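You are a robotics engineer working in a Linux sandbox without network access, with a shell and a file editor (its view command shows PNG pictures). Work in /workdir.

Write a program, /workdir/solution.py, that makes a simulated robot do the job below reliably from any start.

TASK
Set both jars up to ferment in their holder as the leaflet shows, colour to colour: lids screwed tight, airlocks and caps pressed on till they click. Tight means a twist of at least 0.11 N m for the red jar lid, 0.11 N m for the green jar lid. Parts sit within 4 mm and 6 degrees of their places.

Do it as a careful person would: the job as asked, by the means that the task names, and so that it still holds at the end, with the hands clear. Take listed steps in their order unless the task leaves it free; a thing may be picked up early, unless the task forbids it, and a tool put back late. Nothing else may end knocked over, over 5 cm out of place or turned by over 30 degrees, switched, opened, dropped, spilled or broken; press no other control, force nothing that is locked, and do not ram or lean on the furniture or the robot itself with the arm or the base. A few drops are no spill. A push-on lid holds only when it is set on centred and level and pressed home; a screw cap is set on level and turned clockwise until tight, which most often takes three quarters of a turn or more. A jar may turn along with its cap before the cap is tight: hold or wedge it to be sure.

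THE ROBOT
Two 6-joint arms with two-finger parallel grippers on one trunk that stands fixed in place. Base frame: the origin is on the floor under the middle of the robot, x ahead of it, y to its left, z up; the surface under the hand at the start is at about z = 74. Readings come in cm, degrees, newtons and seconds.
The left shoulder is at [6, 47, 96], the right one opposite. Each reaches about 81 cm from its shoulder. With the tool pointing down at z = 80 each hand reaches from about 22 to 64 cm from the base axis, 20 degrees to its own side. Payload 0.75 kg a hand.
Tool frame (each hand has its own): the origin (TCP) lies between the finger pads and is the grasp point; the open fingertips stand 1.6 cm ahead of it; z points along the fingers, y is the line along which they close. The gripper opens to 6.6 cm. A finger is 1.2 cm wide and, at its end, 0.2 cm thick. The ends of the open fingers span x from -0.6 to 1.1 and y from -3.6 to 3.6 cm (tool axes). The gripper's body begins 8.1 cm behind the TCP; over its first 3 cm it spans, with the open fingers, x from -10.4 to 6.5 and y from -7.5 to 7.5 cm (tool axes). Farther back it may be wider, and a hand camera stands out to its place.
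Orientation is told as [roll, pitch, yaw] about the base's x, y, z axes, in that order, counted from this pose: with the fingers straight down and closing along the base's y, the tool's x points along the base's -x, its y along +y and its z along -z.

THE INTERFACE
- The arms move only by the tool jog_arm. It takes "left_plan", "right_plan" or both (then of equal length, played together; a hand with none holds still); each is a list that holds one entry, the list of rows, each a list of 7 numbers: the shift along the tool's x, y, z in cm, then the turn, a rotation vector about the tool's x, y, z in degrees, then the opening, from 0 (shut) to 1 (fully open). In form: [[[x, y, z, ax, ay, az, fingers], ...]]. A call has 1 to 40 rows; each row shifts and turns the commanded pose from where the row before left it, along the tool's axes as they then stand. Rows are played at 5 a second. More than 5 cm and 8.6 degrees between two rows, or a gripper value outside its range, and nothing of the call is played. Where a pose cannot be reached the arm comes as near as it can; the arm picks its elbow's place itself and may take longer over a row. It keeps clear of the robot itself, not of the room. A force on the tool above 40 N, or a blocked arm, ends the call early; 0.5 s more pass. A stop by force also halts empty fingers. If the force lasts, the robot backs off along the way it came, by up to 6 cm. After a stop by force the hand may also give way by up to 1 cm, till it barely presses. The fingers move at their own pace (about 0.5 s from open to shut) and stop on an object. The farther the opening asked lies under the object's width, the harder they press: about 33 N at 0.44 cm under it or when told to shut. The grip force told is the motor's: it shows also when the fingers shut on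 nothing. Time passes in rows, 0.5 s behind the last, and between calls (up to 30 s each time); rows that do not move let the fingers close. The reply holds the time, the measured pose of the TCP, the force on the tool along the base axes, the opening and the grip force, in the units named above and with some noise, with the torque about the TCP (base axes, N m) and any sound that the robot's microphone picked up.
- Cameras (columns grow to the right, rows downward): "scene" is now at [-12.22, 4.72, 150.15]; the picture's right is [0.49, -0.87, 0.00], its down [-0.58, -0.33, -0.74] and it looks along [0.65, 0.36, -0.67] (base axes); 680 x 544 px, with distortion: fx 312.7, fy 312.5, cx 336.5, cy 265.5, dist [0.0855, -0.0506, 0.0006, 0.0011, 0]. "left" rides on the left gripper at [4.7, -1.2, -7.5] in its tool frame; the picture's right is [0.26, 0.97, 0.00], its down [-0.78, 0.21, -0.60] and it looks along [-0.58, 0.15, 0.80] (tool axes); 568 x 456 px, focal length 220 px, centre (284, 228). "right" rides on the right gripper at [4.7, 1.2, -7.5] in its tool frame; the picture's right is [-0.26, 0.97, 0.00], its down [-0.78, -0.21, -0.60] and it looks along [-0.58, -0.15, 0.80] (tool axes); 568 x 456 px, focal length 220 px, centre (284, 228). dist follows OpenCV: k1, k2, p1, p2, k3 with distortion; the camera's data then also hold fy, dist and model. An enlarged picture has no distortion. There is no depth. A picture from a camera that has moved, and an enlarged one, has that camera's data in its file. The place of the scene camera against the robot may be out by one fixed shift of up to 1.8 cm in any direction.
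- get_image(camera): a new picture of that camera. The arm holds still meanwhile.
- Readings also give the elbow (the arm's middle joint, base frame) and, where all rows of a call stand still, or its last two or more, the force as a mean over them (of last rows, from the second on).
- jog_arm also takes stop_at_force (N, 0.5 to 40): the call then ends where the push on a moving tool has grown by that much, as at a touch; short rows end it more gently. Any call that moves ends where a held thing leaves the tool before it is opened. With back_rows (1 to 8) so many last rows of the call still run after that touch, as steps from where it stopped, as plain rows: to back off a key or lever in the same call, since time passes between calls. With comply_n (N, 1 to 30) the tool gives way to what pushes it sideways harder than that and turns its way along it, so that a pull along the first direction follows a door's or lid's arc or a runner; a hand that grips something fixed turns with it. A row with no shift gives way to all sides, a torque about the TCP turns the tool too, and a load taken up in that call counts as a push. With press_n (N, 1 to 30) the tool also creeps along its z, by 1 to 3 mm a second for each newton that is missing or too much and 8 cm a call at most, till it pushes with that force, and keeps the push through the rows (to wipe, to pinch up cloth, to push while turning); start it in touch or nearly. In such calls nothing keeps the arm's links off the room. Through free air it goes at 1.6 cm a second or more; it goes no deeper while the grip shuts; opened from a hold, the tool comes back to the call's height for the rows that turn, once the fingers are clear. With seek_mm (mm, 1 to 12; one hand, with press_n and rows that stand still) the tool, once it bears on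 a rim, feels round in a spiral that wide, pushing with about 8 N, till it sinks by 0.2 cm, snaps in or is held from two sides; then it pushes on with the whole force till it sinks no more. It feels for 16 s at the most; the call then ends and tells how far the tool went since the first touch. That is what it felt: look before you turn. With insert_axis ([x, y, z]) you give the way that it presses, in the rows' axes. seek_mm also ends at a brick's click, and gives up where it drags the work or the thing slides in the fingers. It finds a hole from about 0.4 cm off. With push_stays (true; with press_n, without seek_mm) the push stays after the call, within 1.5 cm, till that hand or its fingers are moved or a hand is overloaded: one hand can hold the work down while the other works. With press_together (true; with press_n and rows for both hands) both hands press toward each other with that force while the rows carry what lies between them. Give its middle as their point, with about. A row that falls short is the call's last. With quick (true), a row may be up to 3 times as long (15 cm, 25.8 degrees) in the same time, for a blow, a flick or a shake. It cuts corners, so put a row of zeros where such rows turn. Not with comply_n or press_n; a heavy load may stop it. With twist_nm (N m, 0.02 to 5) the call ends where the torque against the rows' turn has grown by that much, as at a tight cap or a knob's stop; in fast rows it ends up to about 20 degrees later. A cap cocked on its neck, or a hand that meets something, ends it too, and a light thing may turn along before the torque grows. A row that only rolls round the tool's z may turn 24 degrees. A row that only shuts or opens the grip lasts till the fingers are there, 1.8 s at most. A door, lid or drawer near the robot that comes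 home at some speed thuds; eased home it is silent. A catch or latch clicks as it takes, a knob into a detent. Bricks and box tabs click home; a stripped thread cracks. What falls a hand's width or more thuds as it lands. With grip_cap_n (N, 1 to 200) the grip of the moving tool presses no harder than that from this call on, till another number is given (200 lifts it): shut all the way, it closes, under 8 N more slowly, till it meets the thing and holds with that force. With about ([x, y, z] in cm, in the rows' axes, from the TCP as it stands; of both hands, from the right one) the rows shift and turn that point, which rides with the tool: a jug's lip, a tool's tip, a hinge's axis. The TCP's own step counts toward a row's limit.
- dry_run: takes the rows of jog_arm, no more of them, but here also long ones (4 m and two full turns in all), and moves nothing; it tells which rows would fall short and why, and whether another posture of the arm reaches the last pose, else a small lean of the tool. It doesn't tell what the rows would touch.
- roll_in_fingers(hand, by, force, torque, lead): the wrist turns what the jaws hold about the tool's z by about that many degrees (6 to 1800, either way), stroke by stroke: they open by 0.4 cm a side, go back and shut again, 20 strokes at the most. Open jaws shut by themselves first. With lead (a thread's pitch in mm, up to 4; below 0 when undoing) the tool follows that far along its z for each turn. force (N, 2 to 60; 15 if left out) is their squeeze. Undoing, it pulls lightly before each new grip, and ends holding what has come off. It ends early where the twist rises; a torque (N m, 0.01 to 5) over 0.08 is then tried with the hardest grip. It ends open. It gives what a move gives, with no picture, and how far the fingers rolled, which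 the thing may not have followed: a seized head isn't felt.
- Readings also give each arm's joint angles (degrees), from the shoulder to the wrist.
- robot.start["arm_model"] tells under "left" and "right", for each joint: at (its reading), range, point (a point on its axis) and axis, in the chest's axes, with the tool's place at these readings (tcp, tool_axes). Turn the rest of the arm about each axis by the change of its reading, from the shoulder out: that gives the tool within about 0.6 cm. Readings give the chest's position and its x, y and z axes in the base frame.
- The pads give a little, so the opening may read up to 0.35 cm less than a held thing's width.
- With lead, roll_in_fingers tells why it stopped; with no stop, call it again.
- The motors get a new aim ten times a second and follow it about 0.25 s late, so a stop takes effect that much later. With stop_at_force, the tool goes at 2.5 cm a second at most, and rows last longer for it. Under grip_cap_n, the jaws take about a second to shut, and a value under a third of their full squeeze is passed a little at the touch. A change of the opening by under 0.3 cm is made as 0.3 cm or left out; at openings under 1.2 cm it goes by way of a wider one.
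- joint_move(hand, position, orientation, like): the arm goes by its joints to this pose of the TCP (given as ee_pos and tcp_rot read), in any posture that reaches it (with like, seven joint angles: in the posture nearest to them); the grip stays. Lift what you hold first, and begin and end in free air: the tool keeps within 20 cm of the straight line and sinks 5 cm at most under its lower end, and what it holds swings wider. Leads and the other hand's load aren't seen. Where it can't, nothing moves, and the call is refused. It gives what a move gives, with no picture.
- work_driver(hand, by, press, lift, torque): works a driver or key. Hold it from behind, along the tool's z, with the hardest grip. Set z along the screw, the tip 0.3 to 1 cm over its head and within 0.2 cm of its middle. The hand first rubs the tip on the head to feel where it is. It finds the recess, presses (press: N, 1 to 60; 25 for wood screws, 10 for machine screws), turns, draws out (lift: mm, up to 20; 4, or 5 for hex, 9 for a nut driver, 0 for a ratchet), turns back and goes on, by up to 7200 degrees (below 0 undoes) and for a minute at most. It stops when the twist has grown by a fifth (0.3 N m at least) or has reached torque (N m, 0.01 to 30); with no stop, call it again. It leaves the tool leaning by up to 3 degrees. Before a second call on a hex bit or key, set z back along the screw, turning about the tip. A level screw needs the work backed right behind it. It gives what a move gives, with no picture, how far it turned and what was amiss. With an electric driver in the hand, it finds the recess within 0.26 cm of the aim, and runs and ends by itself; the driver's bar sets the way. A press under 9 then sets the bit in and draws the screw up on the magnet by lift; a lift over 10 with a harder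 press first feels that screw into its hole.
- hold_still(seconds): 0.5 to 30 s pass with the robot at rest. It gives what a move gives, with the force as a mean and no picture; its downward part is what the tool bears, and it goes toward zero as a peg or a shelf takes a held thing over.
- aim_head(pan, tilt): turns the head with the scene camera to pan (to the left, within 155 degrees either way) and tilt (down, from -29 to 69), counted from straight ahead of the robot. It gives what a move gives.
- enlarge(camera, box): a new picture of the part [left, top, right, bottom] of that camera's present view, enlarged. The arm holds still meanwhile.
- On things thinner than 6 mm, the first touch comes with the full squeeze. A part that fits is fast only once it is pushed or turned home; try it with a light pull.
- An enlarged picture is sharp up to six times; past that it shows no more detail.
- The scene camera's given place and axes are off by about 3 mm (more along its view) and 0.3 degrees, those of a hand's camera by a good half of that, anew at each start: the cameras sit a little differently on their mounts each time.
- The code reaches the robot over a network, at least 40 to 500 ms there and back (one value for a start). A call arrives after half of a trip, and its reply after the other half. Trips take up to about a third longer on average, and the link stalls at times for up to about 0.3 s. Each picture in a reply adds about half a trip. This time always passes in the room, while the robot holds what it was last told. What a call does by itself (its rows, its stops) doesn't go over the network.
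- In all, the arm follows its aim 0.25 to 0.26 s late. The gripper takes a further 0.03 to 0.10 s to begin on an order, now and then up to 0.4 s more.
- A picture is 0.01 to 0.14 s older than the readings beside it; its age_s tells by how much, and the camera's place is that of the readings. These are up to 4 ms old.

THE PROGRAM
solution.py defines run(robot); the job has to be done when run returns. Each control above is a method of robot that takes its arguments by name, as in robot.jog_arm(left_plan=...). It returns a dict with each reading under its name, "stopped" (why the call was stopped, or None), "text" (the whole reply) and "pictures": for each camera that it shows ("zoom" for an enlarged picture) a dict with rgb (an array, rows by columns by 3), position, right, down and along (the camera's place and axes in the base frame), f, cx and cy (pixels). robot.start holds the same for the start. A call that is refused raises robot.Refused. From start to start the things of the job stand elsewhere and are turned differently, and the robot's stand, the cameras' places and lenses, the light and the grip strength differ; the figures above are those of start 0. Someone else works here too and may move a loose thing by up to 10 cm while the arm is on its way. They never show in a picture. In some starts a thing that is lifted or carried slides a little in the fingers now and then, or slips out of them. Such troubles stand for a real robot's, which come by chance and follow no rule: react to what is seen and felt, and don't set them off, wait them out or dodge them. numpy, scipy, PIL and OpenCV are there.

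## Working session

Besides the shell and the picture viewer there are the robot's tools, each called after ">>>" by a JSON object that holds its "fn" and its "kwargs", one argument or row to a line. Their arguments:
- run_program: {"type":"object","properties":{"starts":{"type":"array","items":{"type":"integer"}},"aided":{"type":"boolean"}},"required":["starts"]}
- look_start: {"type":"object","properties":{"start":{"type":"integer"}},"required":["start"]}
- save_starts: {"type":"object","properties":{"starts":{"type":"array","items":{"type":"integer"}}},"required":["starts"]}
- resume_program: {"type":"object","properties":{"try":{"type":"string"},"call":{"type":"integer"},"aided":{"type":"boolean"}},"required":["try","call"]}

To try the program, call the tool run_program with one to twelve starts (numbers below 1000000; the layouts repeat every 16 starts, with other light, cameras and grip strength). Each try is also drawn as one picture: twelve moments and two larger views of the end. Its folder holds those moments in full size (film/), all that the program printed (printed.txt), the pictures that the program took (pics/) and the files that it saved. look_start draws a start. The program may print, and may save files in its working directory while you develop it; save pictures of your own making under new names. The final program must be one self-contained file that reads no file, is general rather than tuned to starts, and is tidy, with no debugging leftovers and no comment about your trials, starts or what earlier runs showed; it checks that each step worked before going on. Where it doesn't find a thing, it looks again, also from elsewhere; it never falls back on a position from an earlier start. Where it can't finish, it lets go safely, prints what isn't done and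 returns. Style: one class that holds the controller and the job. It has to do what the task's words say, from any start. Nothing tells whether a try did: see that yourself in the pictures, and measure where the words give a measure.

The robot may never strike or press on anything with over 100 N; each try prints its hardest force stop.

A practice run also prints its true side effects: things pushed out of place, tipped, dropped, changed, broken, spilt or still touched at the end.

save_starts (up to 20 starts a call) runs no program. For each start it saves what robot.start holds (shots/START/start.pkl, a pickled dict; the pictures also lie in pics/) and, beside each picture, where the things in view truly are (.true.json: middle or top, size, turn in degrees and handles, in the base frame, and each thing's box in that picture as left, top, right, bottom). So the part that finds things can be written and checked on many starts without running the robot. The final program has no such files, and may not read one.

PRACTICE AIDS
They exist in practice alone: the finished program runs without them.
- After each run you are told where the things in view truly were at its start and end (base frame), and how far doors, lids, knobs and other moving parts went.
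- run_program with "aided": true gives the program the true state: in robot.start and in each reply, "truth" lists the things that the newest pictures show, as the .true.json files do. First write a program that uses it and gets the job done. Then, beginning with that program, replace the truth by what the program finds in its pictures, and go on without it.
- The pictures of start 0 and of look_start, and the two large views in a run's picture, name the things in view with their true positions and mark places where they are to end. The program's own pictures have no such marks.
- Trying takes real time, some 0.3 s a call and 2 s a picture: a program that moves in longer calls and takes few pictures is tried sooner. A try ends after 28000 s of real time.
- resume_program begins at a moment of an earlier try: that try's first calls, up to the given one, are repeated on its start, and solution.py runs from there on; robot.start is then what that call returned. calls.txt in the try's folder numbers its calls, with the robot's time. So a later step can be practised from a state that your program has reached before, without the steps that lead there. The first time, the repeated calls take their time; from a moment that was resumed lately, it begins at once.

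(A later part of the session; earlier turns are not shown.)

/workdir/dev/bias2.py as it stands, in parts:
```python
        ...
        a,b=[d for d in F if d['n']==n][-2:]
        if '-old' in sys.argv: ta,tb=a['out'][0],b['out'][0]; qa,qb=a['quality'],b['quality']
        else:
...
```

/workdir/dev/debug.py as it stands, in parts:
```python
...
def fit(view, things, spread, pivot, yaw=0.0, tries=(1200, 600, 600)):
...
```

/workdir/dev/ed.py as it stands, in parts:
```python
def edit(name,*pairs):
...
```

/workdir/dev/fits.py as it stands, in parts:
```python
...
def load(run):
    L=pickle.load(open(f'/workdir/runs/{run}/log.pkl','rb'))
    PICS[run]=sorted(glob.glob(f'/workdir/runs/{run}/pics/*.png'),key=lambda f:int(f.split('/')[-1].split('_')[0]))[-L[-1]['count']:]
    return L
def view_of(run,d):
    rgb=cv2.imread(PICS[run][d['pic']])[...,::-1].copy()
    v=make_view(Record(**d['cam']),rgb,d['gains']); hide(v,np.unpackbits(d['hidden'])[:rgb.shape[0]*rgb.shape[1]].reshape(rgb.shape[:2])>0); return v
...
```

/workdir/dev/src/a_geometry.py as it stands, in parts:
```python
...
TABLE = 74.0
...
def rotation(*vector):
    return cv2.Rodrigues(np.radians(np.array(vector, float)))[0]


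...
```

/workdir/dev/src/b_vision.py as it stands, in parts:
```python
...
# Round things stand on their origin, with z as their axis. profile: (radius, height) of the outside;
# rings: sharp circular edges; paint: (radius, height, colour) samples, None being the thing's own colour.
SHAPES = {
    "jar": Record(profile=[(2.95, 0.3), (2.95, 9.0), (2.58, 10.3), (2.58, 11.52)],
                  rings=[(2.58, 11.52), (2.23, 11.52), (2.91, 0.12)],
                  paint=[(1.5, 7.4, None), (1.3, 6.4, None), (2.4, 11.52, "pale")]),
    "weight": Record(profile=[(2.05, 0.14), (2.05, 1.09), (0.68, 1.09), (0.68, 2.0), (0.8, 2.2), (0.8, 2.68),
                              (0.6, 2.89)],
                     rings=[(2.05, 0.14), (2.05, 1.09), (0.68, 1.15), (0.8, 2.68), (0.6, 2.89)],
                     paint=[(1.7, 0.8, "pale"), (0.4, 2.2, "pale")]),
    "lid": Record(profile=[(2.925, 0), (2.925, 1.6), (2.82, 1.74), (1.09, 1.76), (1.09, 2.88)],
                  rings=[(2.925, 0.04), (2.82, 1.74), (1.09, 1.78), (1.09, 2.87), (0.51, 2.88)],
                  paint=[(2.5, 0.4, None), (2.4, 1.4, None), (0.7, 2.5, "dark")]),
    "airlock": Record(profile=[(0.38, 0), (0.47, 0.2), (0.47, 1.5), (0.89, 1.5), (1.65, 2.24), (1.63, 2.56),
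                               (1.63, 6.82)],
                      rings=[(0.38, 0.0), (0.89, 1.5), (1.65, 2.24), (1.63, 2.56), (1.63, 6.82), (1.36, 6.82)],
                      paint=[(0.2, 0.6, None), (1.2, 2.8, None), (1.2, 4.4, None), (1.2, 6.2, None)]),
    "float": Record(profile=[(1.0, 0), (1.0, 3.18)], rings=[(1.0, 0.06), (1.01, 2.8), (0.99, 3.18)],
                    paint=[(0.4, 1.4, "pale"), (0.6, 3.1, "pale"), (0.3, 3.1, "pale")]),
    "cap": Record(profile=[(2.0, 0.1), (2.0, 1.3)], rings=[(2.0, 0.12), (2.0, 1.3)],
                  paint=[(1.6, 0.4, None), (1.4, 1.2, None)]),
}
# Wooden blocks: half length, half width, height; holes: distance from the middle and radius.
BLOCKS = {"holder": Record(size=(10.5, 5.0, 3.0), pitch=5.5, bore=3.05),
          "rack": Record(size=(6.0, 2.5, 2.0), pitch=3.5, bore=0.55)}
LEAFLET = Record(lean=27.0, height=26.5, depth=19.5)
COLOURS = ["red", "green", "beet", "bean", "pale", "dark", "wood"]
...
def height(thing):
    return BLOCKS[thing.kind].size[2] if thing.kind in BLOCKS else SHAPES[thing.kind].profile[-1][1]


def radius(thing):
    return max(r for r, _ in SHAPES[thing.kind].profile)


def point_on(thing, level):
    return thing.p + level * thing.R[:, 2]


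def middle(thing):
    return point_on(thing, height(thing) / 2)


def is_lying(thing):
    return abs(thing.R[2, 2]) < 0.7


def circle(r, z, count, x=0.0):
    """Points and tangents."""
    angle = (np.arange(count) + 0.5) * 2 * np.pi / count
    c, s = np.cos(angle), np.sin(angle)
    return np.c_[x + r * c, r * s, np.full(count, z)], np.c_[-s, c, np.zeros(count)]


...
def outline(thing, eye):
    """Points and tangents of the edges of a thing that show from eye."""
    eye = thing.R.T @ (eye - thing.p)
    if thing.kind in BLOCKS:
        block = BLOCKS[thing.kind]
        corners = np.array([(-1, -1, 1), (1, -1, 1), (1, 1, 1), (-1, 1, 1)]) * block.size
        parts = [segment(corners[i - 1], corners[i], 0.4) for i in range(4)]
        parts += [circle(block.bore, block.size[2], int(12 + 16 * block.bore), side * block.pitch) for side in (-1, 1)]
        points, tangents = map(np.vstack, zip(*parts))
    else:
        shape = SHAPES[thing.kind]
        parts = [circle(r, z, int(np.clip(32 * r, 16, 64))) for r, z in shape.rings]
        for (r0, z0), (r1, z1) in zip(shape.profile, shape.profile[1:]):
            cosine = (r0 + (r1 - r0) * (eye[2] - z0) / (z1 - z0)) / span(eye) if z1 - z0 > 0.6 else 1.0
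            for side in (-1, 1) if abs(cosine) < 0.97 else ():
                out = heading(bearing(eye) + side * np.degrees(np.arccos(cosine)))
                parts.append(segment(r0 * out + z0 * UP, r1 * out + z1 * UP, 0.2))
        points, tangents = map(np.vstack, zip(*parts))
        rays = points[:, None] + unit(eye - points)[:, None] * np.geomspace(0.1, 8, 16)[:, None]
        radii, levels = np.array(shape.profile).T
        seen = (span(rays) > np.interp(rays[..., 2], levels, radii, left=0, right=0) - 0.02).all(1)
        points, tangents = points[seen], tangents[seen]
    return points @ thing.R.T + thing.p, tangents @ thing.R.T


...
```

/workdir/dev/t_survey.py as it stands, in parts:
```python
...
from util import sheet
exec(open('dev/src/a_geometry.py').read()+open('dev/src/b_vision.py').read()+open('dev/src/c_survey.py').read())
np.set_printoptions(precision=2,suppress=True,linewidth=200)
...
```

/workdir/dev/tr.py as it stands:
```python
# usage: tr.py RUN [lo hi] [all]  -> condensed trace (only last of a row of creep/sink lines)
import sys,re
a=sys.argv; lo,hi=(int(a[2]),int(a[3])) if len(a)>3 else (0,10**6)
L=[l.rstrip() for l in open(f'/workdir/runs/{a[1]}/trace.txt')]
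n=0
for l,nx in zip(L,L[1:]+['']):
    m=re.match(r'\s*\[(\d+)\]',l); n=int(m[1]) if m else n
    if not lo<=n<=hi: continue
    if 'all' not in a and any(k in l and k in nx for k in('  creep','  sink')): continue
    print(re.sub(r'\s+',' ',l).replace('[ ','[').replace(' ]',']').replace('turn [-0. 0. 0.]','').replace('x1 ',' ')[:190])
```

View /workdir/pics/a.png

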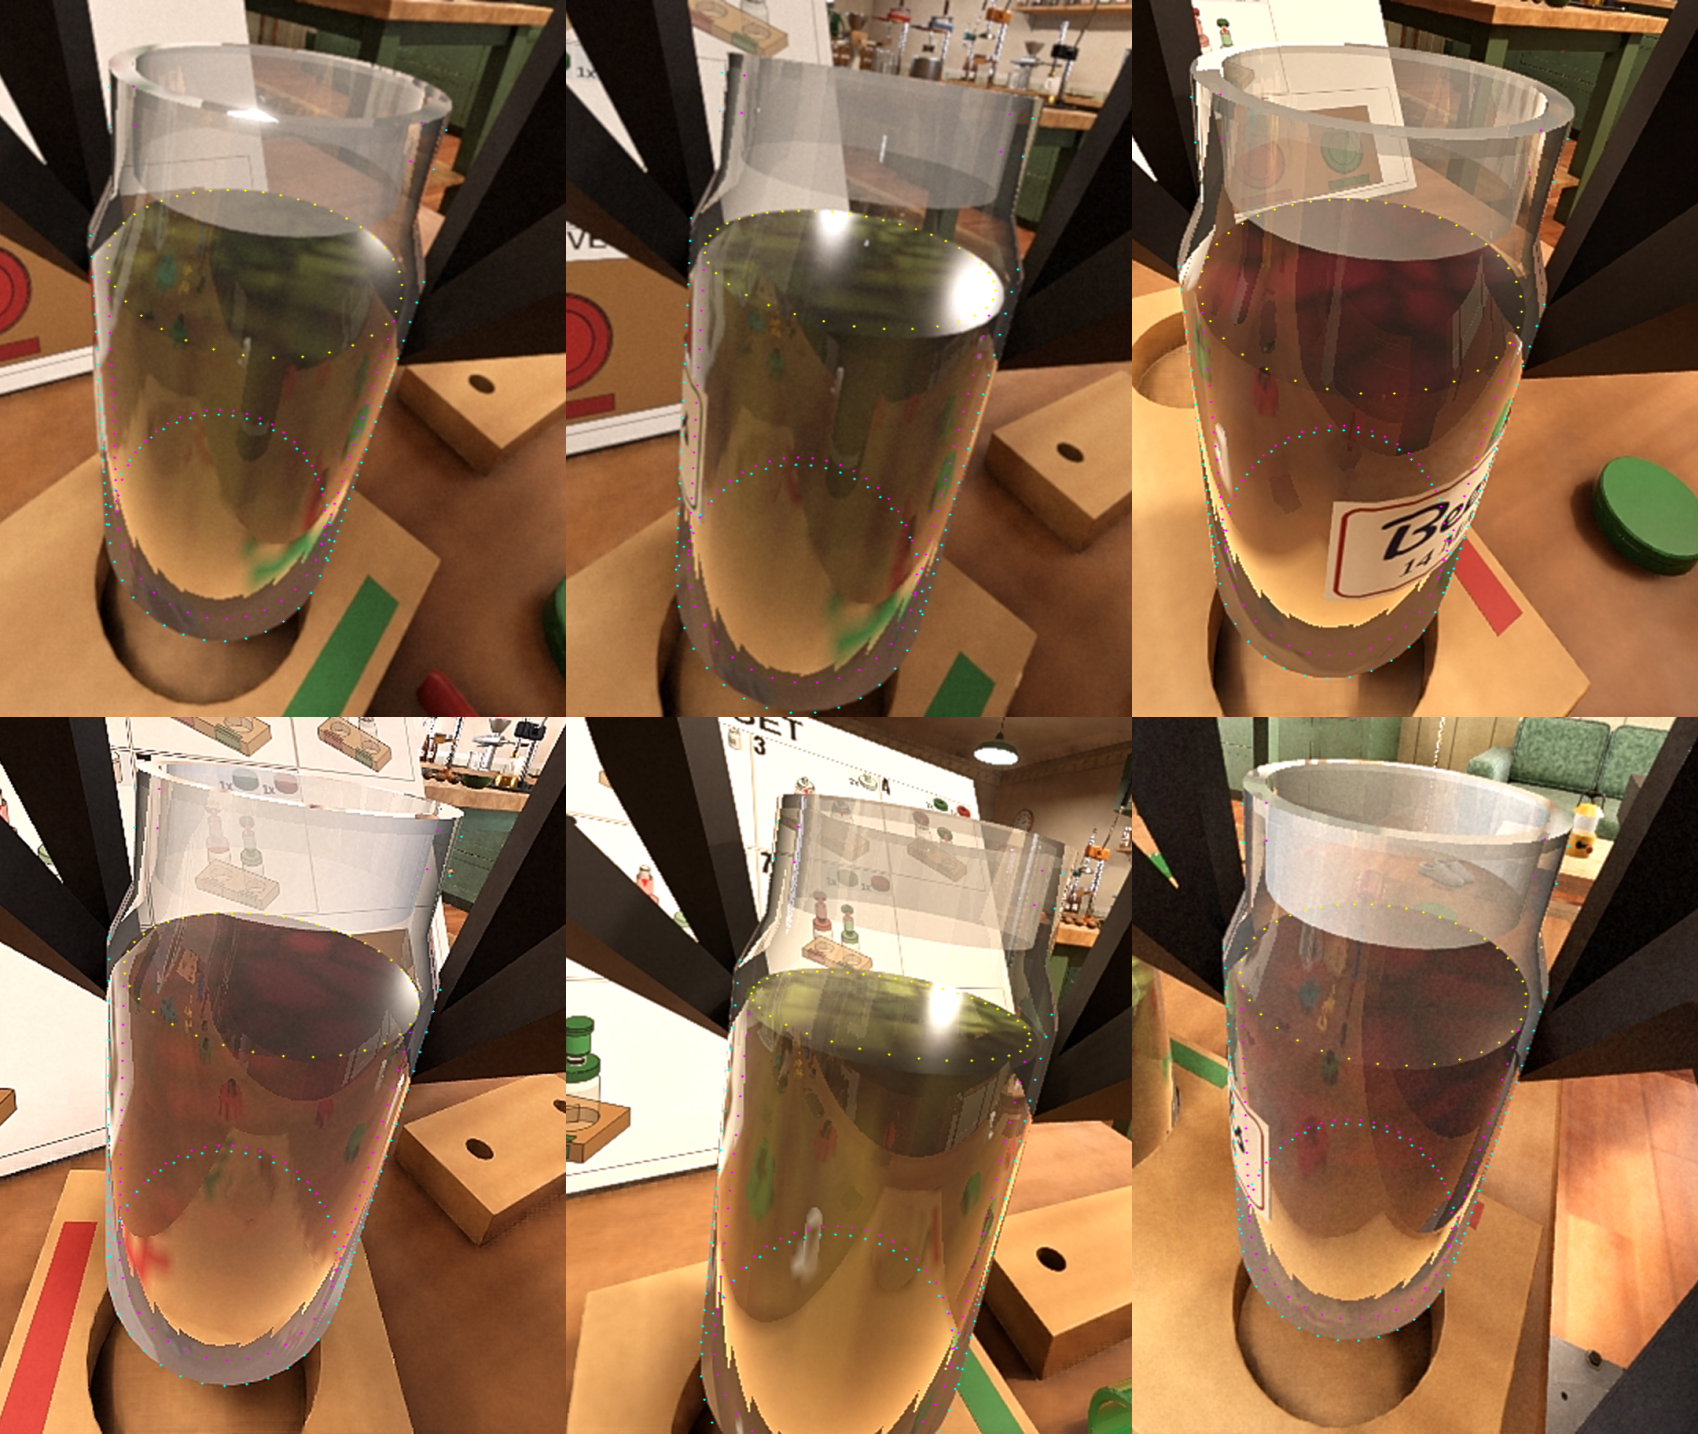

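```bash
cd /workdir/dev; cat refine.py; cat refit.py; cat ed.py
```

```text
# usage: refine.py KIND RUN... -> per ring (dr,dz) and per silhouette dr that the logged pictures ask for (poses free)
from fits import *
kind=sys.argv[1]; S=SHAPES[kind]
D=[]
for run in sys.argv[2:]:
    F=[d for d in load(run) if d['type']=='fit' and len(d['things'])==1 and d['things'][0].kind==kind and d['quality']>.5]
    D+=[(view_of(run,d),d) for d in F[::len(F)//16+1]]
segs=[(a,b) for a,b in zip(S.profile,S.profile[1:]) if b[1]-a[1]>.6]
N=2*len(S.rings)+len(segs); H=np.eye(N)*40; g=np.zeros(N); cnt=np.zeros(N); Q=[]
for v,d in D:
    r=fit(v,d['out'],np.array([.3,.3,.3,2,2,2.]),middle(d['out'][0]),tries=[300]); t=r.thing; Q.append(r.quality)
    P,U,Nn,M=edge_model(v,[t],middle(t)); ok=shows(v,P); P,U,Nn,M=P[ok],U[ok],Nn[ok],M[ok]
    off,st=edge_offsets(v,U,Nn,3); J=np.einsum('ni,nij->nj',Nn,M); loc=(P-t.p)@t.R; rr=span(loc); out=unit(loc*[1,1,0])@t.R.T
    dr=(J[:,:3]*out).sum(1); dz=J[:,:3]@t.R[:,2]; A=np.zeros((len(P),N))
    for i in range(len(P)):
        k=[j for j,(a,b) in enumerate(S.rings) if abs(a-rr[i])<1e-4 and abs(b-loc[i,2])<1e-4]
        if k: A[i,2*k[0]:2*k[0]+2]=dr[i],dz[i]
        else: A[i,2*len(S.rings)+[j for j,(a,b) in enumerate(segs) if a[1]<=loc[i,2]<=b[1]][0]]=dr[i]
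    w=np.minimum(st/.1,1)/(1+(off/1.5)**2); cnt+=(A!=0).T@w
    K=np.linalg.inv(J.T*w@J+np.diag([1,1,1,.05,.05,.05])); B=A.T*w@J
    H+=A.T*w@A-B@K@B.T; g+=A.T*w@off-B@K@(J.T*w@off)
x=np.linalg.solve(H+np.eye(N)*len(D)*30,g)
print(kind,len(D),'pictures, quality %.3f'%np.mean(Q))
for j,(a,b) in enumerate(S.rings): print(' ring',(a,b),'-> %.3f %.3f'%(a+x[2*j],b+x[2*j+1]),'n %.0f'%(cnt[2*j]/len(D)))
for j,s in enumerate(segs): k=2*len(S.rings)+j; print(' side',s,'dr %.3f'%x[k],'n %.0f'%(cnt[k]/len(D)))
# usage: refit.py RUN 'filter' -> old vs new result of logged fits
from fits import *
import time
run=sys.argv[1]; t0=time.time(); N=0
for i,d in enumerate(x for x in load(run) if x['type']=='fit'):
    n=d['n']; k=d['things'][0].kind
    if not eval(sys.argv[2]): continue
    v=view_of(run,d); t=d['tries']; r=fit(v,d['things'],d['spread'],d['pivot'],d['yaw'],*([t] if not np.isscalar(t) else [])); N+=1
    o=d['out'][0]; dp=(r.thing.p-o.p)@rotation(0,0,d['yaw']); da=np.degrees(np.arccos(min(1,r.thing.R[:,2]@o.R[:,2])))
    if 'all' in sys.argv or np.linalg.norm(dp)>.05 or da>.7: print(n,k,'q %.2f->%.2f'%(d['quality'],r.quality),'moved',dp,'%.1f deg'%da,'shift',r.shift,rotvec(r.turn).round(1))
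print(N,'fits %.1fs'%(time.time()-t0))
def edit(name,*pairs):
    path=name if '/' in name else f'/workdir/dev/src/{name}.py'; s=open(path).read()
    for a,b in zip(pairs[::2],pairs[1::2]):
        if isinstance(a,tuple):
            i=s.index(a[0]); j=s.index(a[1],i); s=s[:i]+b+s[j:]
        else:
            assert s.count(a)==1,(s.count(a),a); s=s.replace(a,b)
    open(path,'w').write(s)
```

```bash
cd /workdir/dev; python3 - <<'E'
from ed import edit
edit('b_vision',
'''# rings: sharp circular edges; paint: (radius, height, colour) samples, None being the thing's own colour.''',
'''# rings: sharp circular edges; paint: (radius, height, colour) samples, None being the thing's own colour.''',
'''LEAFLET = Record(lean''','''# Rings that show through a jar's glass: the top of the filling and the lower end of the neck.
JAR_INSIDE = [(2.7, 8.17), (2.23, 10.1)]
LEAFLET = Record(lean''',
'''        points, tangents = points[seen], tangents[seen]
''','''        inside = [circle(r, z, 48) for r, z in JAR_INSIDE if thing.kind == "jar"]
        points, tangents = map(np.vstack, zip((points[seen], tangents[seen]), *inside))
''')
edit('/workdir/dev/refine.py','kind=sys.argv[1]; S=SHAPES[kind]','kind=sys.argv[1]; S=Record(**vars(SHAPES[kind])); S.rings=S.rings+(JAR_INSIDE if kind=="jar" else [])')
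E
R="033_start1 033_start2 033_start3 033_start4 033_start5"; for k in jar; do python3 refine.py $k $R; done
```

```text
jar 77 pictures, quality 0.656
 ring (2.58, 11.52) -> 2.585 11.522 n 43
 ring (2.23, 11.52) -> 2.241 11.525 n 41
 ring (2.91, 0.12) -> 2.961 0.164 n 9
 ring (2.7, 8.17) -> 2.741 8.162 n 17
 ring (2.23, 10.1) -> 2.253 10.060 n 11
 side ((2.95, 0.3), (2.95, 9.0)) dr 0.023 n 52
 side ((2.95, 9.0), (2.58, 10.3)) dr -0.014 n 2
 side ((2.58, 10.3), (2.58, 11.52)) dr 0.002 n 7
```

```bash
cd /workdir/dev; python3 - <<'E'
from ed import edit
edit('b_vision','[(2.7, 8.17), (2.23, 10.1)]','[(2.74, 8.16), (2.25, 10.06)]',
'profile=[(2.95, 0.3), (2.95, 9.0), (2.58, 10.3), (2.58, 11.52)]','profile=[(2.97, 0.2), (2.97, 9.0), (2.58, 10.3), (2.58, 11.52)]',
'rings=[(2.58, 11.52), (2.23, 11.52), (2.91, 0.12)]','rings=[(2.585, 11.52), (2.24, 11.52), (2.96, 0.16)]')
E
R="033_start1 033_start2 033_start3 033_start4 033_start5"; python3 refine.py jar $R
cat > jarfit.py <<'E'
from fits import *
import re
for run in sys.argv[1:]:
    L=load(run); F=[d for d in L if d['type']=='fit' and len(d['things'])==1 and d['things'][0].kind=='jar']; G={}
    for d in F[::2]:
        mode='held' if d['spread'][4]>2 else 'table' if d['spread'][0]==.5 else 'base' if d['spread'][0]==.4 else None
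        if mode is None or d['spread'][0]>.6: continue
        v=view_of(run,d); r=fit(v,d['things'],d['spread'],d['pivot'],d['yaw'])
        G.setdefault(mode,[]).append((d['quality'],r.quality,((r.thing.p-d['out'][0].p)@rotation(0,0,d['yaw']))[0]))
    for m,x in G.items():
        x=np.array(x); print(run,m,len(x),'old q',np.percentile(x[:,0],[0,10,50]),'new q',np.percentile(x[:,1],[0,10,50]),'radial change',np.percentile(x[:,2],[0,10,50,90,100]))
E
python3 jarfit.py 033_start1 033_start4 & python3 jarfit.py 033_start2 033_start3 033_start5; wait
```

```text
jar 77 pictures, quality 0.684
 ring (2.585, 11.52) -> 2.587 11.526 n 43
 ring (2.24, 11.52) -> 2.245 11.529 n 41
 ring (2.96, 0.16) -> 2.990 0.188 n 12
 ring (2.74, 8.16) -> 2.770 8.162 n 21
 ring (2.25, 10.06) -> 2.267 10.018 n 12
 side ((2.97, 0.2), (2.97, 9.0)) dr 0.019 n 55
 side ((2.97, 9.0), (2.58, 10.3)) dr -0.017 n 2
 side ((2.58, 10.3), (2.58, 11.52)) dr 0.002 n 7
033_start2 table 3 old q [0.71 0.72 0.74] new q [0.66 0.67 0.71] radial change [0.01 0.01 0.01 0.01 0.01]
033_start2 held 12 old q [0.7  0.72 0.74] new q [0.65 0.68 0.71] radial change [0.01 0.02 0.05 0.06 0.13]
033_start2 base 17 old q [0.61 0.67 0.73] new q [0.56 0.6  0.67] radial change [0.02 0.02 0.03 0.04 0.05]
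033_start3 table 3 old q [0.72 0.72 0.73] new q [0.71 0.71 0.73] radial change [0.04 0.04 0.04 0.05 0.05]
033_start3 held 15 old q [0.76 0.76 0.78] new q [0.72 0.73 0.75] radial change [0.03 0.04 0.06 0.06 0.07]
033_start3 base 20 old q [0.54 0.54 0.61] new q [0.47 0.52 0.54] radial change [-0.11 -0.03 -0.01  0.01  0.03]
033_start5 table 2 old q [0.8  0.8  0.81] new q [0.73 0.74 0.75] radial change [0.03 0.03 0.03 0.03 0.03]
033_start5 held 6 old q [0.7  0.71 0.73] new q [0.69 0.69 0.7 ] radial change [0.04 0.04 0.07 0.07 0.07]
033_start5 base 3 old q [0.62 0.64 0.72] new q [0.56 0.57 0.63] radial change [0.03 0.03 0.03 0.04 0.05]
033_start1 table 6 old q [0.77 0.77 0.81] new q [0.73 0.73 0.76] radial change [0.01 0.01 0.02 0.02 0.02]
033_start1 held 54 old q [0.62 0.65 0.76] new q [0.53 0.59 0.7 ] radial change [-0.51 -0.    0.04  0.09  0.95]
033_start1 base 10 old q [0.58 0.6  0.77] new q [0.53 0.55 0.7 ] radial change [-0.07 -0.07 -0.05 -0.02  0.03]
033_start4 table 6 old q [0.31 0.51 0.75] new q [0.24 0.46 0.71] radial change [0.   0.01 0.03 0.42 0.81]
033_start4 held 39 old q [0.64 0.67 0.72] new q [0.59 0.64 0.68] radial change [-0.02  0.01  0.04  0.06  0.12]
033_start4 base 1 old q [0.56 0.56 0.56] new q [0.53 0.53 0.53] radial change [0. 0. 0. 0. 0.]
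```

```bash
cd /workdir/dev; cat lagfit.py; python3 - <<'E'
from ed import edit
edit('b_vision','[(2.74, 8.16), (2.25, 10.06)]','[(2.78, 8.16), (2.27, 10.0)]',
'profile=[(2.97, 0.2), (2.97, 9.0), (2.58, 10.3), (2.58, 11.52)]','profile=[(3.0, 0.2), (3.0, 9.0), (2.58, 10.2), (2.58, 11.52)]',
'rings=[(2.585, 11.52), (2.24, 11.52), (2.96, 0.16)]','rings=[(2.59, 11.52), (2.25, 11.52), (3.0, 0.2)]')
E
R="033_start1 033_start2 033_start3 033_start4 033_start5"; python3 refine.py jar $R; python3 refine.py airlock $R;  python3 refine.py cap $R; python3 refine.py float $R; python3 refine.py lid $R; python3 refine.py weight $R; cat ../shots/0/pics/000_scene.true.json | head -c 1500
```

```text
from fits import *
from util import Plot
def q_of(r,h='left'): return inverse(h,np.array(r[h+'_ee_pos']),Rotation.from_euler('xyz',r[h+'_tcp_rot'],degrees=True).as_matrix()@TOOL_DOWN)
def samples(run):
    L=load(run); p=R=None; out=[]; last=None
    for d in L:
        if d['type']!='call': continue
        r=d['reply']
        if d['name']=='joint_move' and d['args']['hand']=='left':
            p=np.array(d['args']['position']); R=Rotation.from_euler('xyz',d['args']['orientation'],degrees=True).as_matrix()@TOOL_DOWN; last=q_of(r)
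        if 'left_plan' in d['args'] and p is not None:
            Q=[inverse('left',p,R)]
            for row in np.round(d['args']['left_plan'][0],2): p=p+R@row[:3]; R=R@rotation(*row[3:6]); Q.append(inverse('left',p,R))
            Q=np.array(Q); q=q_of(r); way=np.zeros(6)
            for j in range(6):
                need=[1.5,7,3,2,2,2][j]
                if Q[-1,j]-Q[:,j].min()>need and Q[:,j].max()-Q[-1,j]<.05: way[j]=1
                if Q[:,j].max()-Q[-1,j]>need and Q[-1,j]-Q[:,j].min()<.05: way[j]=-1
            if not r['stopped'] and abs(Q[-1]-Q[-2]).max()<1e-6 and free(run,d['n']) and len(Q)>3:
                out.append((d['n'],q,way,q-Q[-1],5.74<r['left_opening']<5.95 and row[6]==0 and r['left_ee_pos'][2]<200 and jar(run,d['n'])))
            last=q
    return out
import re,functools
@functools.cache
def steps(run): return [(int(a),b) for a,b in re.findall(r'\[(\d+)\] t\d+ cpu\d+ install (\w+)',open(f'/workdir/runs/{run}/trace.txt').read())]
def jar(run,n): return ([k for a,k in steps(run) if a<n]+[''])[-2:][0]=='jar'
@functools.cache
def marks(run): return [(int(a),b) for a,b in re.findall(r'\[(\d+)\] t\d+ cpu\d+ (\w+)',open(f'/workdir/runs/{run}/trace.txt').read())]
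def free(run,n): return ([k for a,k in marks(run) if a<n]+['']*2)[-3] not in('screw','press','press_from_above','free_hands')
def loads(q):
    p,R,J=forward('left',q); wrist,hand=((p-b*R[:,2]-SHOULDER['left'])@heading(q[0]) for b in(HAND,12)); el=UPPER_ARM*np.cos(np.radians(ELBOW_RISE-q[1])); tcp=(p-SHOULDER['left'])@heading(q[0])
    return .083*el+.044*wrist+.074*hand, tcp, .044*(wrist-el)+.074*(hand-el), tcp-el
if __name__=='__main__':
  for run in sys.argv[1:]:
    S=samples(run); o=run
    for j,k in((1,0),(2,2)):
      for w in(1,-1):
        D=[(loads(q)[k],loads(q)[k+1]*jr*.033,lag[j]) for n,q,way,lag,jr in S if way[j]==w]; D=np.array(D)
        A=np.c_[np.ones(len(D)),D[:,0]-(6 if j==1 else 3),D[:,1]]; x=np.linalg.lstsq(A,D[:,2],rcond=None)[0]
        o+=f" | j{j}{w:+d} n{len(D)} {x} sd{np.std(A@x-D[:,2]):.2f}"
    print(o)
    print('     others',[ (j,w,round(float(np.median([lag[j] for n,q,way,lag,jr in S if way[j]==w])),2)) for j in(0,3,4,5) for w in(1,-1)])
jar 77 pictures, quality 0.707
 ring (2.59, 11.52) -> 2.592 11.533 n 44
 ring (2.25, 11.52) -> 2.251 11.536 n 41
 ring (3.0, 0.2) -> 3.008 0.211 n 14
 ring (2.78, 8.16) -> 2.791 8.167 n 26
 ring (2.27, 10.0) -> 2.274 9.955 n 15
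 side ((3.0, 0.2), (3.0, 9.0)) dr 0.005 n 57
 side ((3.0, 9.0), (2.58, 10.2)) dr -0.010 n 2
 side ((2.58, 10.2), (2.58, 11.52)) dr 0.003 n 7
airlock 71 pictures, quality 0.773
 ring (0.38, 0.0) -> 0.379 0.001 n 2
 ring (0.89, 1.5) -> 0.889 1.516 n 3
 ring (1.65, 2.24) -> 1.648 2.226 n 14
 ring (1.63, 2.56) -> 1.630 2.554 n 14
 ring (1.63, 6.82) -> 1.629 6.825 n 23
 ring (1.36, 6.82) -> 1.353 6.818 n 10
 side ((0.47, 0.2), (0.47, 1.5)) dr 0.012 n 3
 side ((0.89, 1.5), (1.65, 2.24)) dr -0.001 n 3
 side ((1.63, 2.56), (1.63, 6.82)) dr 0.003 n 28
cap 51 pictures, quality 0.911
 ring (2.0, 0.12) -> 2.006 0.131 n 26
 ring (2.0, 1.3) -> 2.000 1.289 n 48
 side ((2.0, 0.1), (2.0, 1.3)) dr 0.004 n 5
float 47 pictures, quality 0.749
 ring (1.0, 0.06) -> 1.003 0.057 n 13
 ring (1.01, 2.8) -> 1.004 2.801 n 7
 ring (0.99, 3.18) -> 0.986 3.183 n 17
 side ((1.0, 0), (1.0, 3.18)) dr -0.003 n 16
lid 55 pictures, quality 0.821
 ring (2.925, 0.04) -> 2.928 0.040 n 16
 ring (2.82, 1.74) -> 2.809 1.737 n 41
 ring (1.09, 1.78) -> 1.088 1.787 n 16
 ring (1.09, 2.87) -> 1.099 2.869 n 22
 ring (0.51, 2.88) -> 0.511 2.877 n 7
 side ((2.925, 0), (2.925, 1.6)) dr 0.007 n 10
 side ((1.09, 1.76), (1.09, 2.88)) dr 0.002 n 9
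weight 58 pictures, quality 0.881
 ring (2.05, 0.14) -> 2.056 0.151 n 28
 ring (2.05, 1.09) -> 2.057 1.085 n 42
 ring (0.68, 1.15) -> 0.681 1.169 n 10
 ring (0.8, 2.68) -> 0.804 2.669 n 16
 ring (0.6, 2.89) -> 0.606 2.877 n 12
 side ((2.05, 0.14), (2.05, 1.09)) dr 0.004 n 7
 side ((0.68, 1.09), (0.68, 2.0)) dr 0.006 n 5
{"time_s": 0.0, "things": [{"name": "jar holder", "centre": [44.5, 27.3, 75.5], "size": [21.0, 10.0, 3.0], "yaw": -4.0, "tilt": 0, "foot_top_z": [74.0, 77.0], "box": [327, 286, 391, 355]}, {"name": "beet jar", "centre": [51.8, 39.1, 79.7], "size": [5.9, 5.9, 11.5], "yaw": -13.0, "tilt": 0, "foot_top_z": [74.0, 85.5], "box": [328, 261, 347, 296]}, {"name": "glass weight", "centre": [32.9, 43.2, 75.4], "size": [4.1, 4.1, 2.9], "yaw": 143.0, "tilt": 0, "foot_top_z": [74.0, 76.9], "box": [288, 320, 302, 333]}, {"name": "airlock float", "centre": [38.7, 13.2, 75.6], "size": [2.0, 2.0, 3.2], "yaw": 77.0, "tilt": 0, "foot_top_z": [74.0, 77.2], "box": [394, 346, 403, 359]}, {"name": "bean jar", "centre": [56.4, 54.3, 79.7], "size": [5.9, 5.9, 11.5], "yaw": 40.0, "tilt": 0, "foot_top_z": [74.0, 85.5], "box": [296, 238, 315, 273]}, {"name": "glass weight", "centre": [40.5, 46.8, 75.4], "size": [4.1, 4.1, 2.9], "yaw": 112.0, "tilt": 0, "foot_top_z": [74.0, 76.9], "box": [293, 298, 306, 310]}, {"name": "airlock float", "centre": [49.3, 4.3, 75.6], "size": [2.0, 2.0, 3.2], "yaw": -167.0, "tilt": 0, "foot_top_z": [74.0, 77.2], "box": [438, 332, 448, 344]}, {"name": "red jar lid", "centre": [51.3, 11.2, 75.4], "size": [5.9, 5.9, 2.9], "yaw": -27.0, "tilt": 0, "foot_top_z": [74.0, 76.9], "box": [410, 314, 431, 334]}, {"name": "red airlock", "centre": [42.4, -5.7, 75.6], "size": [3.3, 3.3, 6.8], "yaw": -78.0, "tilt": 90, "foot_top_z": [73.6, 77.6], "box": [469, 362, 485,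 391]}, {"name": "red 
```

```bash
cd /workdir/dev; cat > scale.py <<'E'
# usage: scale.py RUN... -> per kind: how far along the ray (percent) the hand camera's fit lies from the truth, for things at rest
from fits import *
def nm(t):
    k,c=t.kind,t.colour
    return {'jar':{'red':'beet jar','green':'bean jar',None:''}[c],'weight':'glass weight','lid':f'{c} jar lid','airlock':f'{c} airlock','float':'airlock float','cap':f'{c} airlock cap','holder':'jar holder'}[k]
G={}
TOP={'holder':77.0,'jar':86.28,'lid':87.93,'airlock':93.25}
for run in sys.argv[1:]:
    F=[d for d in load(run) if d['type']=='fit' and len(d['things'])==1 and d['quality']>.6]; C={}
    for d in F:
        t=d['things'][0]; mode='table' if d['spread'][0]==.5 else 'base' if d['spread'][0]==.4 else None
        if mode is None or d['cam']['q'][0]>20 and 0: continue
        key=(t.kind,mode,tuple(np.round(t.p[:2]/3))); C[key]=C.get(key,0)+1
        if C[key]>2: continue
        v=view_of(run,d); r=fit(v,d['things'],d['spread'],d['pivot'],d['yaw']); o=r.thing
        if mode=='table': z=middle(o)[2]-TABLE-(radius(o) if is_lying(o) else height(o)/2); c=middle(o)
        else: c=point_on(o,height(o)) if t.kind!='holder' else d['pivot']+r.shift; z=c[2]-TOP[t.kind]
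        if abs(z)<.6: G.setdefault((t.kind,mode),[]).append((z,v.eye[2]-c[2],r.quality))
for k,x in sorted(G.items()):
    x=np.array(x); print(k,len(x),'dz %.3f sd %.3f  camera above %.1f  -> too big by %.1f%%  q %.2f min %.2f'%(x[:,0].mean(),x[:,0].std(),x[:,1].mean(),-100*x[:,0].mean()/x[:,1].mean(),x[:,2].mean(),x[:,2].min()))
E
python3 scale.py 033_start1 033_start2 033_start3 033_start4 033_start5 033_start6
```

```text
('airlock', 'base') 22 dz 0.024 sd 0.092  camera above 9.4  -> too big by -0.3%  q 0.75 min 0.63
('airlock', 'table') 19 dz -0.097 sd 0.118  camera above 13.5  -> too big by 0.7%  q 0.87 min 0.72
('cap', 'table') 11 dz -0.092 sd 0.075  camera above 11.2  -> too big by 0.8%  q 0.92 min 0.72
('float', 'table') 15 dz -0.173 sd 0.066  camera above 11.5  -> too big by 1.5%  q 0.85 min 0.72
('holder', 'base') 12 dz -0.049 sd 0.076  camera above 14.9  -> too big by 0.3%  q 0.74 min 0.65
('jar', 'base') 20 dz -0.149 sd 0.059  camera above 10.5  -> too big by 1.4%  q 0.72 min 0.67
('jar', 'table') 25 dz -0.140 sd 0.068  camera above 13.7  -> too big by 1.0%  q 0.76 min 0.66
('lid', 'base') 16 dz -0.050 sd 0.063  camera above 5.2  -> too big by 1.0%  q 0.76 min 0.67
('lid', 'table') 11 dz -0.026 sd 0.065  camera above 10.1  -> too big by 0.3%  q 0.86 min 0.74
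('weight', 'table') 18 dz 0.015 sd 0.057  camera above 11.5  -> too big by -0.1%  q 0.95 min 0.92
```

```bash
cd /workdir/dev; python3 - <<'E'
from ed import edit
edit('b_vision',('SHAPES = {','# Wooden blocks'),'''SHAPES = {
    "jar": Record(profile=[(2.97, 0.27), (2.97, 9.0), (2.555, 10.15), (2.555, 11.47)],
                  rings=[(2.565, 11.47), (2.225, 11.47), (2.975, 0.27)],
                  paint=[(1.5, 7.4, None), (1.3, 6.4, None), (2.4, 11.47, "pale")]),
    "weight": Record(profile=[(2.06, 0.14), (2.06, 1.08), (0.685, 1.08), (0.685, 2.0), (0.805, 2.2), (0.805, 2.67),
                              (0.61, 2.88)],
                     rings=[(2.065, 0.14), (2.065, 1.08), (0.685, 1.16), (0.807, 2.67), (0.61, 2.88)],
                     paint=[(1.7, 0.8, "pale"), (0.4, 2.2, "pale")]),
    "lid": Record(profile=[(2.93, 0), (2.93, 1.6), (2.81, 1.74), (1.09, 1.76), (1.09, 2.88)],
                  rings=[(2.93, 0.04), (2.81, 1.74), (1.09, 1.785), (1.1, 2.87), (0.51, 2.88)],
                  paint=[(2.5, 0.4, None), (2.4, 1.4, None), (0.7, 2.5, "dark")]),
    "airlock": Record(profile=[(0.38, 0), (0.48, 0.2), (0.48, 1.5), (0.89, 1.5), (1.655, 2.225), (1.64, 2.555),
                               (1.64, 6.84)],
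                      rings=[(0.38, 0.0), (0.89, 1.51), (1.655, 2.225), (1.637, 2.555), (1.637, 6.84), (1.36, 6.84)],
                      paint=[(0.2, 0.6, None), (1.2, 2.8, None), (1.2, 4.4, None), (1.2, 6.2, None)]),
    "float": Record(profile=[(0.985, 0), (0.985, 3.17)], rings=[(0.99, 0.085), (0.99, 2.79), (0.973, 3.17)],
                    paint=[(0.4, 1.4, "pale"), (0.6, 3.1, "pale"), (0.3, 3.1, "pale")]),
    "cap": Record(profile=[(1.987, 0.12), (1.987, 1.29)], rings=[(1.99, 0.14), (1.984, 1.29)],
                  paint=[(1.6, 0.4, None), (1.4, 1.2, None)]),
}
''','[(2.78, 8.16), (2.27, 10.0)]','[(2.76, 8.14), (2.25, 9.91)]')
edit('/workdir/dev/bias2.py',"ALL={}\n","ALL={}; SEEN={}\n","        if '-old' in sys.argv: ta","        key=(run,a['things'][0].kind,tuple(np.round(b['pivot'][:2]/4))); SEEN[key]=SEEN.get(key,0)+1\n        if SEEN[key]>3: continue\n        if '-old' in sys.argv: ta")
E
python3 bias2.py 033_start1 033_start2 033_start3 033_start4 033_start5 033_start6 032_start0 & python3 jarfit.py 033_start1 033_start4; wait
```

```text
033_start1 table 6 old q [0.77 0.77 0.81] new q [0.79 0.8  0.82] radial change [-0.03 -0.03 -0.02 -0.02 -0.02]
033_start1 held 54 old q [0.62 0.65 0.76] new q [0.59 0.65 0.71] radial change [-0.65 -0.04 -0.01  0.06  0.18]
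033_start1 base 10 old q [0.58 0.6  0.77] new q [0.58 0.61 0.76] radial change [0.   0.01 0.01 0.03 0.05]
033_start4 table 6 old q [0.31 0.51 0.75] new q [0.25 0.49 0.76] radial change [-0.03 -0.03 -0.02  0.41  0.84]
033_start4 held 39 old q [0.64 0.67 0.72] new q [0.63 0.65 0.71] radial change [-0.31 -0.03  0.01  0.04  0.07]
033_start4 base 1 old q [0.56 0.56 0.56] new q [0.59 0.59 0.59] radial change [0.03 0.03 0.03 0.03 0.03]
jar 12 mean [ 0.07 -0.02  0.04] sd [0.05 0.05 0.02]
weight 11 mean [ 0.   -0.02  0.01] sd [0.03 0.03 0.05]
lid 9 mean [-0.03 -0.02 -0.05] sd [0.04 0.03 0.02]
airlock 11 mean [0.1  0.   0.06] sd [0.05 0.05 0.04]
float 11 mean [ 0.03 -0.01 -0.01] sd [0.05 0.04 0.02]
cap 10 mean [ 0.02  0.01 -0.04] sd [0.03 0.04 0.03]
```

```bash
cd /workdir/dev; for r in 1 2 3 4 5 6; do python3 tr.py 033_start$r | grep -E "install (airlock|cap)|sink|push (3|5|8)|snap|press_from" | grep -B5 "snap" | sed -E 's/ \[[0-9]+\] //; s/\[[-0-9., ]*,[-0-9., ]*, ([-0-9.]*)\]/F\1/' | tr '\n' '|' | sed 's/|--|/\n/g' | cut -c1-250; echo; done; grep -h -A12 "screw" ../runs/033_start[2456]/trace.txt | grep "turned" | cut -c1-110 | head -50
```

```text
sink [0.03 -0.04 0.39] behind 0.02 F1.6|sink [0.04 -0.08 0.77] behind 0.00 F1.7|push 3.0 [-0.01 0.08 -0.46] F4.6|push 5.5 [-0.01 -0. -0.59] F8.9|push 8.0 [-0.01 -0.03 -0.71] F13.0|['heard: snap', 'stops so far: 4']
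sink [-0.07 -0.01 0.12] behind 0.14 F1.3|sink [-0.01 -0.09 0.4] behind 0.00 F0.6|push 3.0 [-0.19 0.17 -0.3] F5.4|push 5.5 [-0.1 0.12 -0.29] F5.7|push 8.0 [0.02 -0.01 -0.32] F7.6|['heard: snap', 'stops so far: 4']|

[936] t1399 cpu67 install airlock green|sink [-0.05 -0.01 0.59] behind 0.00 F1.8|push 3.0 [-0.1 0.06 -0.51] F2.1|push 5.5 [-0.07 0.11 -0.72] F6.9|push 8.0 [0. 0.15 -0.8] F11.4|['heard: snap']|[1019] t1577 cpu87 install airlock red|sink [-0.04 0.08 0.
[1235] t1917 cpu103 install cap green|sink [-0.09 0.08 0.18] behind 0.31 F4.6|push 3.0 [-0.22 0.27 -0.6] F5.9|push 5.5 [-0.12 0.18 -0.66] F5.9|push 8.0 [-0.1 0.12 -0.67] F7.6|['heard: snap']
sink [-0. 0.06 -0.17] behind 0.32 F2.0|sink [0.01 -0.03 0.25] behind 0.10 F1.5|push 3.0 [-0.19 0.13 -0.44] F5.6|push 5.5 [-0.12 0.14 -0.53] F5.5|push 8.0 [-0.07 0.05 -0.57] F8.7|['heard: snap']|

[1453] t2092 cpu97 install airlock red|sink [-0.03 -0. 0.64] behind 0.00 F2.6|push 3.0 [0.02 0.17 -0.38] F3.0|push 5.5 [-0.09 -0. -0.63] F7.1|push 8.0 [-0.15 -0.05 -0.74] F10.7|['heard: snap']|[1534] t2275 cpu117 install airlock green|sink [-0.03 0.0
sink [-0.07 0.03 0.16] behind 0.14 F1.3|sink [-0.02 -0.03 0.39] behind 0.03 F1.0|push 3.0 [-0.14 0.12 -0.35] F3.6|push 5.5 [-0.09 0.02 -0.4] F6.4|push 8.0 [-0.1 0.06 -0.41] F8.3|['heard: snap', 'stops so far: 1, the hardest at 40 N']|

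[907] t1454 cpu93 install airlock red|sink [0.03 0.04 0.67] behind 0.00 F1.6|push 3.0 [-0.02 0.02 -0.2] F1.2|push 5.5 [-0.15 0.08 -0.58] F5.7|push 8.0 [-0.07 0.04 -0.59] F9.5|['heard: snap']
[1108] t1752 cpu105 install cap red|[1108] t1752 cpu105 press_from_above|push 3.0 [-0.12 0.09 -0.03] F13.4|push 5.5 [0.03 -0.07 -0.01] F7.0|push 8.0 [-0.52 0.38 -0.28] F5.0|['heard: snap']|

sink [-0.05 0.04 -0.02] behind 0.37 F5.8|sink [-0.04 0.04 0.61] behind 0.05 F2.6|push 3.0 [-0.19 0.09 -0.48] F3.5|push 5.5 [-0.09 0.11 -0.73] F11.1|push 8.0 [-0.09 0.01 -0.74] F16.8|['heard: snap']|[571] t955 cpu52 install airlock red|sink [0.01 0.07
sink [-0.02 -0.02 1.52] behind 0.00 F2.7|[705] t1167 cpu59 install cap green|sink [-0.17 0.09 0.13] behind 0.29 F6.8|push 3.0 [-0.13 0.15 -0.6] F6.0|push 5.5 [-0.06 -0.06 -0.66] F11.7|['heard: snap']
push 8.0 [-0.06 0.13 -0.08] F7.9|[789] t1290 cpu63 press_from_above|push 3.0 [0.01 0.02 -0.04] F8.7|push 5.5 [-0.01 0.02 -0.06] F11.5|push 8.0 [-0. 0.06 -0.07] F12.6|['heard: snap']|

sink [0.03 0.07 0.62] behind 0.15 F8.2|[1164] t1874 cpu101 install airlock green|sink [0.03 -0.03 0.57] behind 0.08 F2.0|push 3.0 [-0.1 0.11 -0.67] F3.3|push 5.5 [-0.07 -0.04 -0.78] F9.9|['heard: snap']
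[1499] t2447 cpu135 install cap green|[1499] t2447 cpu135 press_from_above|push 3.0 [-0.04 0.1 -0.03] F8.3|push 5.5 [0.06 -0.13 -0.02] F7.3|push 8.0 [-0.23 0.39 -0.19] F5.9|['heard: snap']|

   [808] turned 50 depth 0.65 [-0.13, -0.06, 0.04] [-6.4, 3.9, 5.6] 5.67
   [813] turned 150 depth 0.82 [-0.22, -0.03, 0.09] [-6.3, 2.5, 5.4] 5.7
   [818] turned 250 depth 0.91 [-0.18, -0.01, 0.07] [-6.6, 3.8, 5.0] 5.8
   [823] turned 350 depth 0.98 [-0.02, 0.17, 0.09] [-6.8, 2.5, 7.1] 5.7
   [828] turned 450 depth 1.22 [-0.13, 0.07, 0.07] [-6.6, 3.2, 5.5] 5.67
   [833] turned 550 depth 1.35 [-0.21, 0.01, 0.23] [-6.7, -0.2, 12.9] 5.77
   [838] turned 650 depth 1.39 [-0.23, 0.18, 0.38] [-4.2, -1.6, 13.6] 5.7
   [899] turned 50 depth 0.69 [-0.15, 0.12, 0.08] [-7.0, 1.9, 6.3] 5.77
   [904] turned 150 depth 0.80 [-0.28, 0.34, 0.07] [-7.6, 2.1, 7.8] 5.61
   [909] turned 250 depth 0.98 [-0.2, 0.12, 0.07] [-6.2, 2.1, 6.3] 5.74
   [914] turned 350 depth 1.02 [-0.01, 0.24, 0.08] [-7.1, 2.7, 6.9] 5.8
   [919] turned 450 depth 1.13 [-0.12, 0.23, 0.06] [-6.2, 2.9, 7.1] 5.64
   [924] turned 550 depth 1.39 [-0.27, -0.02, 0.25] [-4.2, -1.0, 12.7] 5.64
   [929] turned 650 depth 1.60 [-0.24, -0.21, 0.3] [-4.1, -0.3, 13.0] 5.64
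   [870] turned 50 depth 0.68 [-0.11, 0.0, 0.08] [-6.0, 1.6, 5.8] 5.76
   [875] turned 150 depth 0.73 [-0.06, 0.19, 0.09] [-5.7, 0.9, 6.7] 5.76
   [880] turned 250 depth 0.78 [-0.24, 0.3, 0.07] [-6.3, 1.6, 7.2] 5.63
   [885] turned 350 depth 0.86 [-0.09, 0.09, 0.07] [-4.6, 0.9, 6.1] 5.79
   [890] turned 450 depth 1.02 [-0.09, -0.08, 0.08] [-4.3, 0.4, 4.8] 5.7
   [895] turned 550 depth 1.21 [-0.21, -0.01, 0.26] [-2.5, -4.4, 13.3] 5.66
   [900] turned 650 depth 1.50 [-0.21, -0.17, 0.34] [-4.4, -1.7, 12.0] 5.63
   [351] turned 50 depth 0.66 [-0.03, 0.0, 0.09] [-3.8, 1.0, 5.9] 5.78
   [356] turned 150 depth 0.59 [-0.17, 0.36, 0.06] [-4.7, 2.8, 8.5] 5.64
   [361] turned 250 depth 0.78 [-0.17, 0.2, 0.06] [-5.3, 3.8, 8.1] 5.78
   [366] turned 350 depth 0.88 [0.0, 0.29, 0.04] [-5.4, 3.9, 8.1] 5.78
   [371] turned 450 depth 0.97 [-0.16, 0.27, 0.07] [-6.4, 3.4, 8.2] 5.61
   [376] turned 550 depth 1.26 [-0.02, -0.05, 0.21] [-3.7, 0.3, 15.3] 5.68
   [381] turned 650 depth 1.26 [-0.15, -0.24, 0.27] [-5.4, 0.9, 12.5] 5.81
   [386] turned 750 depth 1.08 [-0.01, 0.18, 0.35] [-3.4, -3.2, 15.0] 5.68
   [424] turned 50 depth 0.66 [-0.06, 0.08, 0.09] [-4.0, 0.5, 6.2] 5.68
   [429] turned 150 depth 0.62 [0.05, 0.29, 0.02] [-5.7, 0.3, 9.2] 5.74
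   [434] turned 250 depth 0.68 [0.01, 0.29, 0.11] [-4.4, 0.8, 8.0] 5.81
   [439] turned 350 depth 0.92 [-0.19, 0.18, 0.11] [-4.3, 0.4, 5.6] 5.61
   [444] turned 450 depth 1.07 [0.12, 0.18, 0.11] [-5.5, 0.8, 9.6] 5.78
   [449] turned 550 depth 1.12 [-0.19, 0.13, 0.43] [-5.2, -3.1, 13.7] 5.78
   [454] turned 650 depth 1.29 [-0.2, 0.27, 0.42] [-5.9, -3.2, 14.5] 5.61
   [1117] turned 50 depth 0.73 [-0.13, 0.36, 0.1] [-4.5, 5.8, 6.6] 5.62
   [1122] turned 150 depth 0.85 [0.02, 0.3, 0.04] [-5.2, 4.7, 6.6] 5.78
   [1127] turned 250 depth 0.95 [-0.05, 0.17, 0.11] [-5.1, 3.7, 5.8] 5.78
   [1132] turned 350 depth 0.94 [-0.13, 0.34, 0.02] [-5.7, 5.1, 7.4] 5.62
   [1137] turned 450 depth 1.18 [-0.09, 0.21, 0.1] [-4.8, 4.5, 5.9] 5.78
   [1142] turned 550 depth 1.31 [0.0, 0.3, 0.28] [-5.9, 1.8, 14.0] 5.78
   [1147] turned 650 depth 1.34 [-0.14, 0.39, 0.29] [-4.7, 1.5, 13.9] 5.62
   [1152] turned 750 depth 1.35 [-0.16, 0.24, 0.25] [-3.7, 3.1, 14.1] 5.63
   [1157] turned 850 depth 1.43 [0.0, 0.19, 0.36] [-3.8, 2.6, 14.1] 5.63
```

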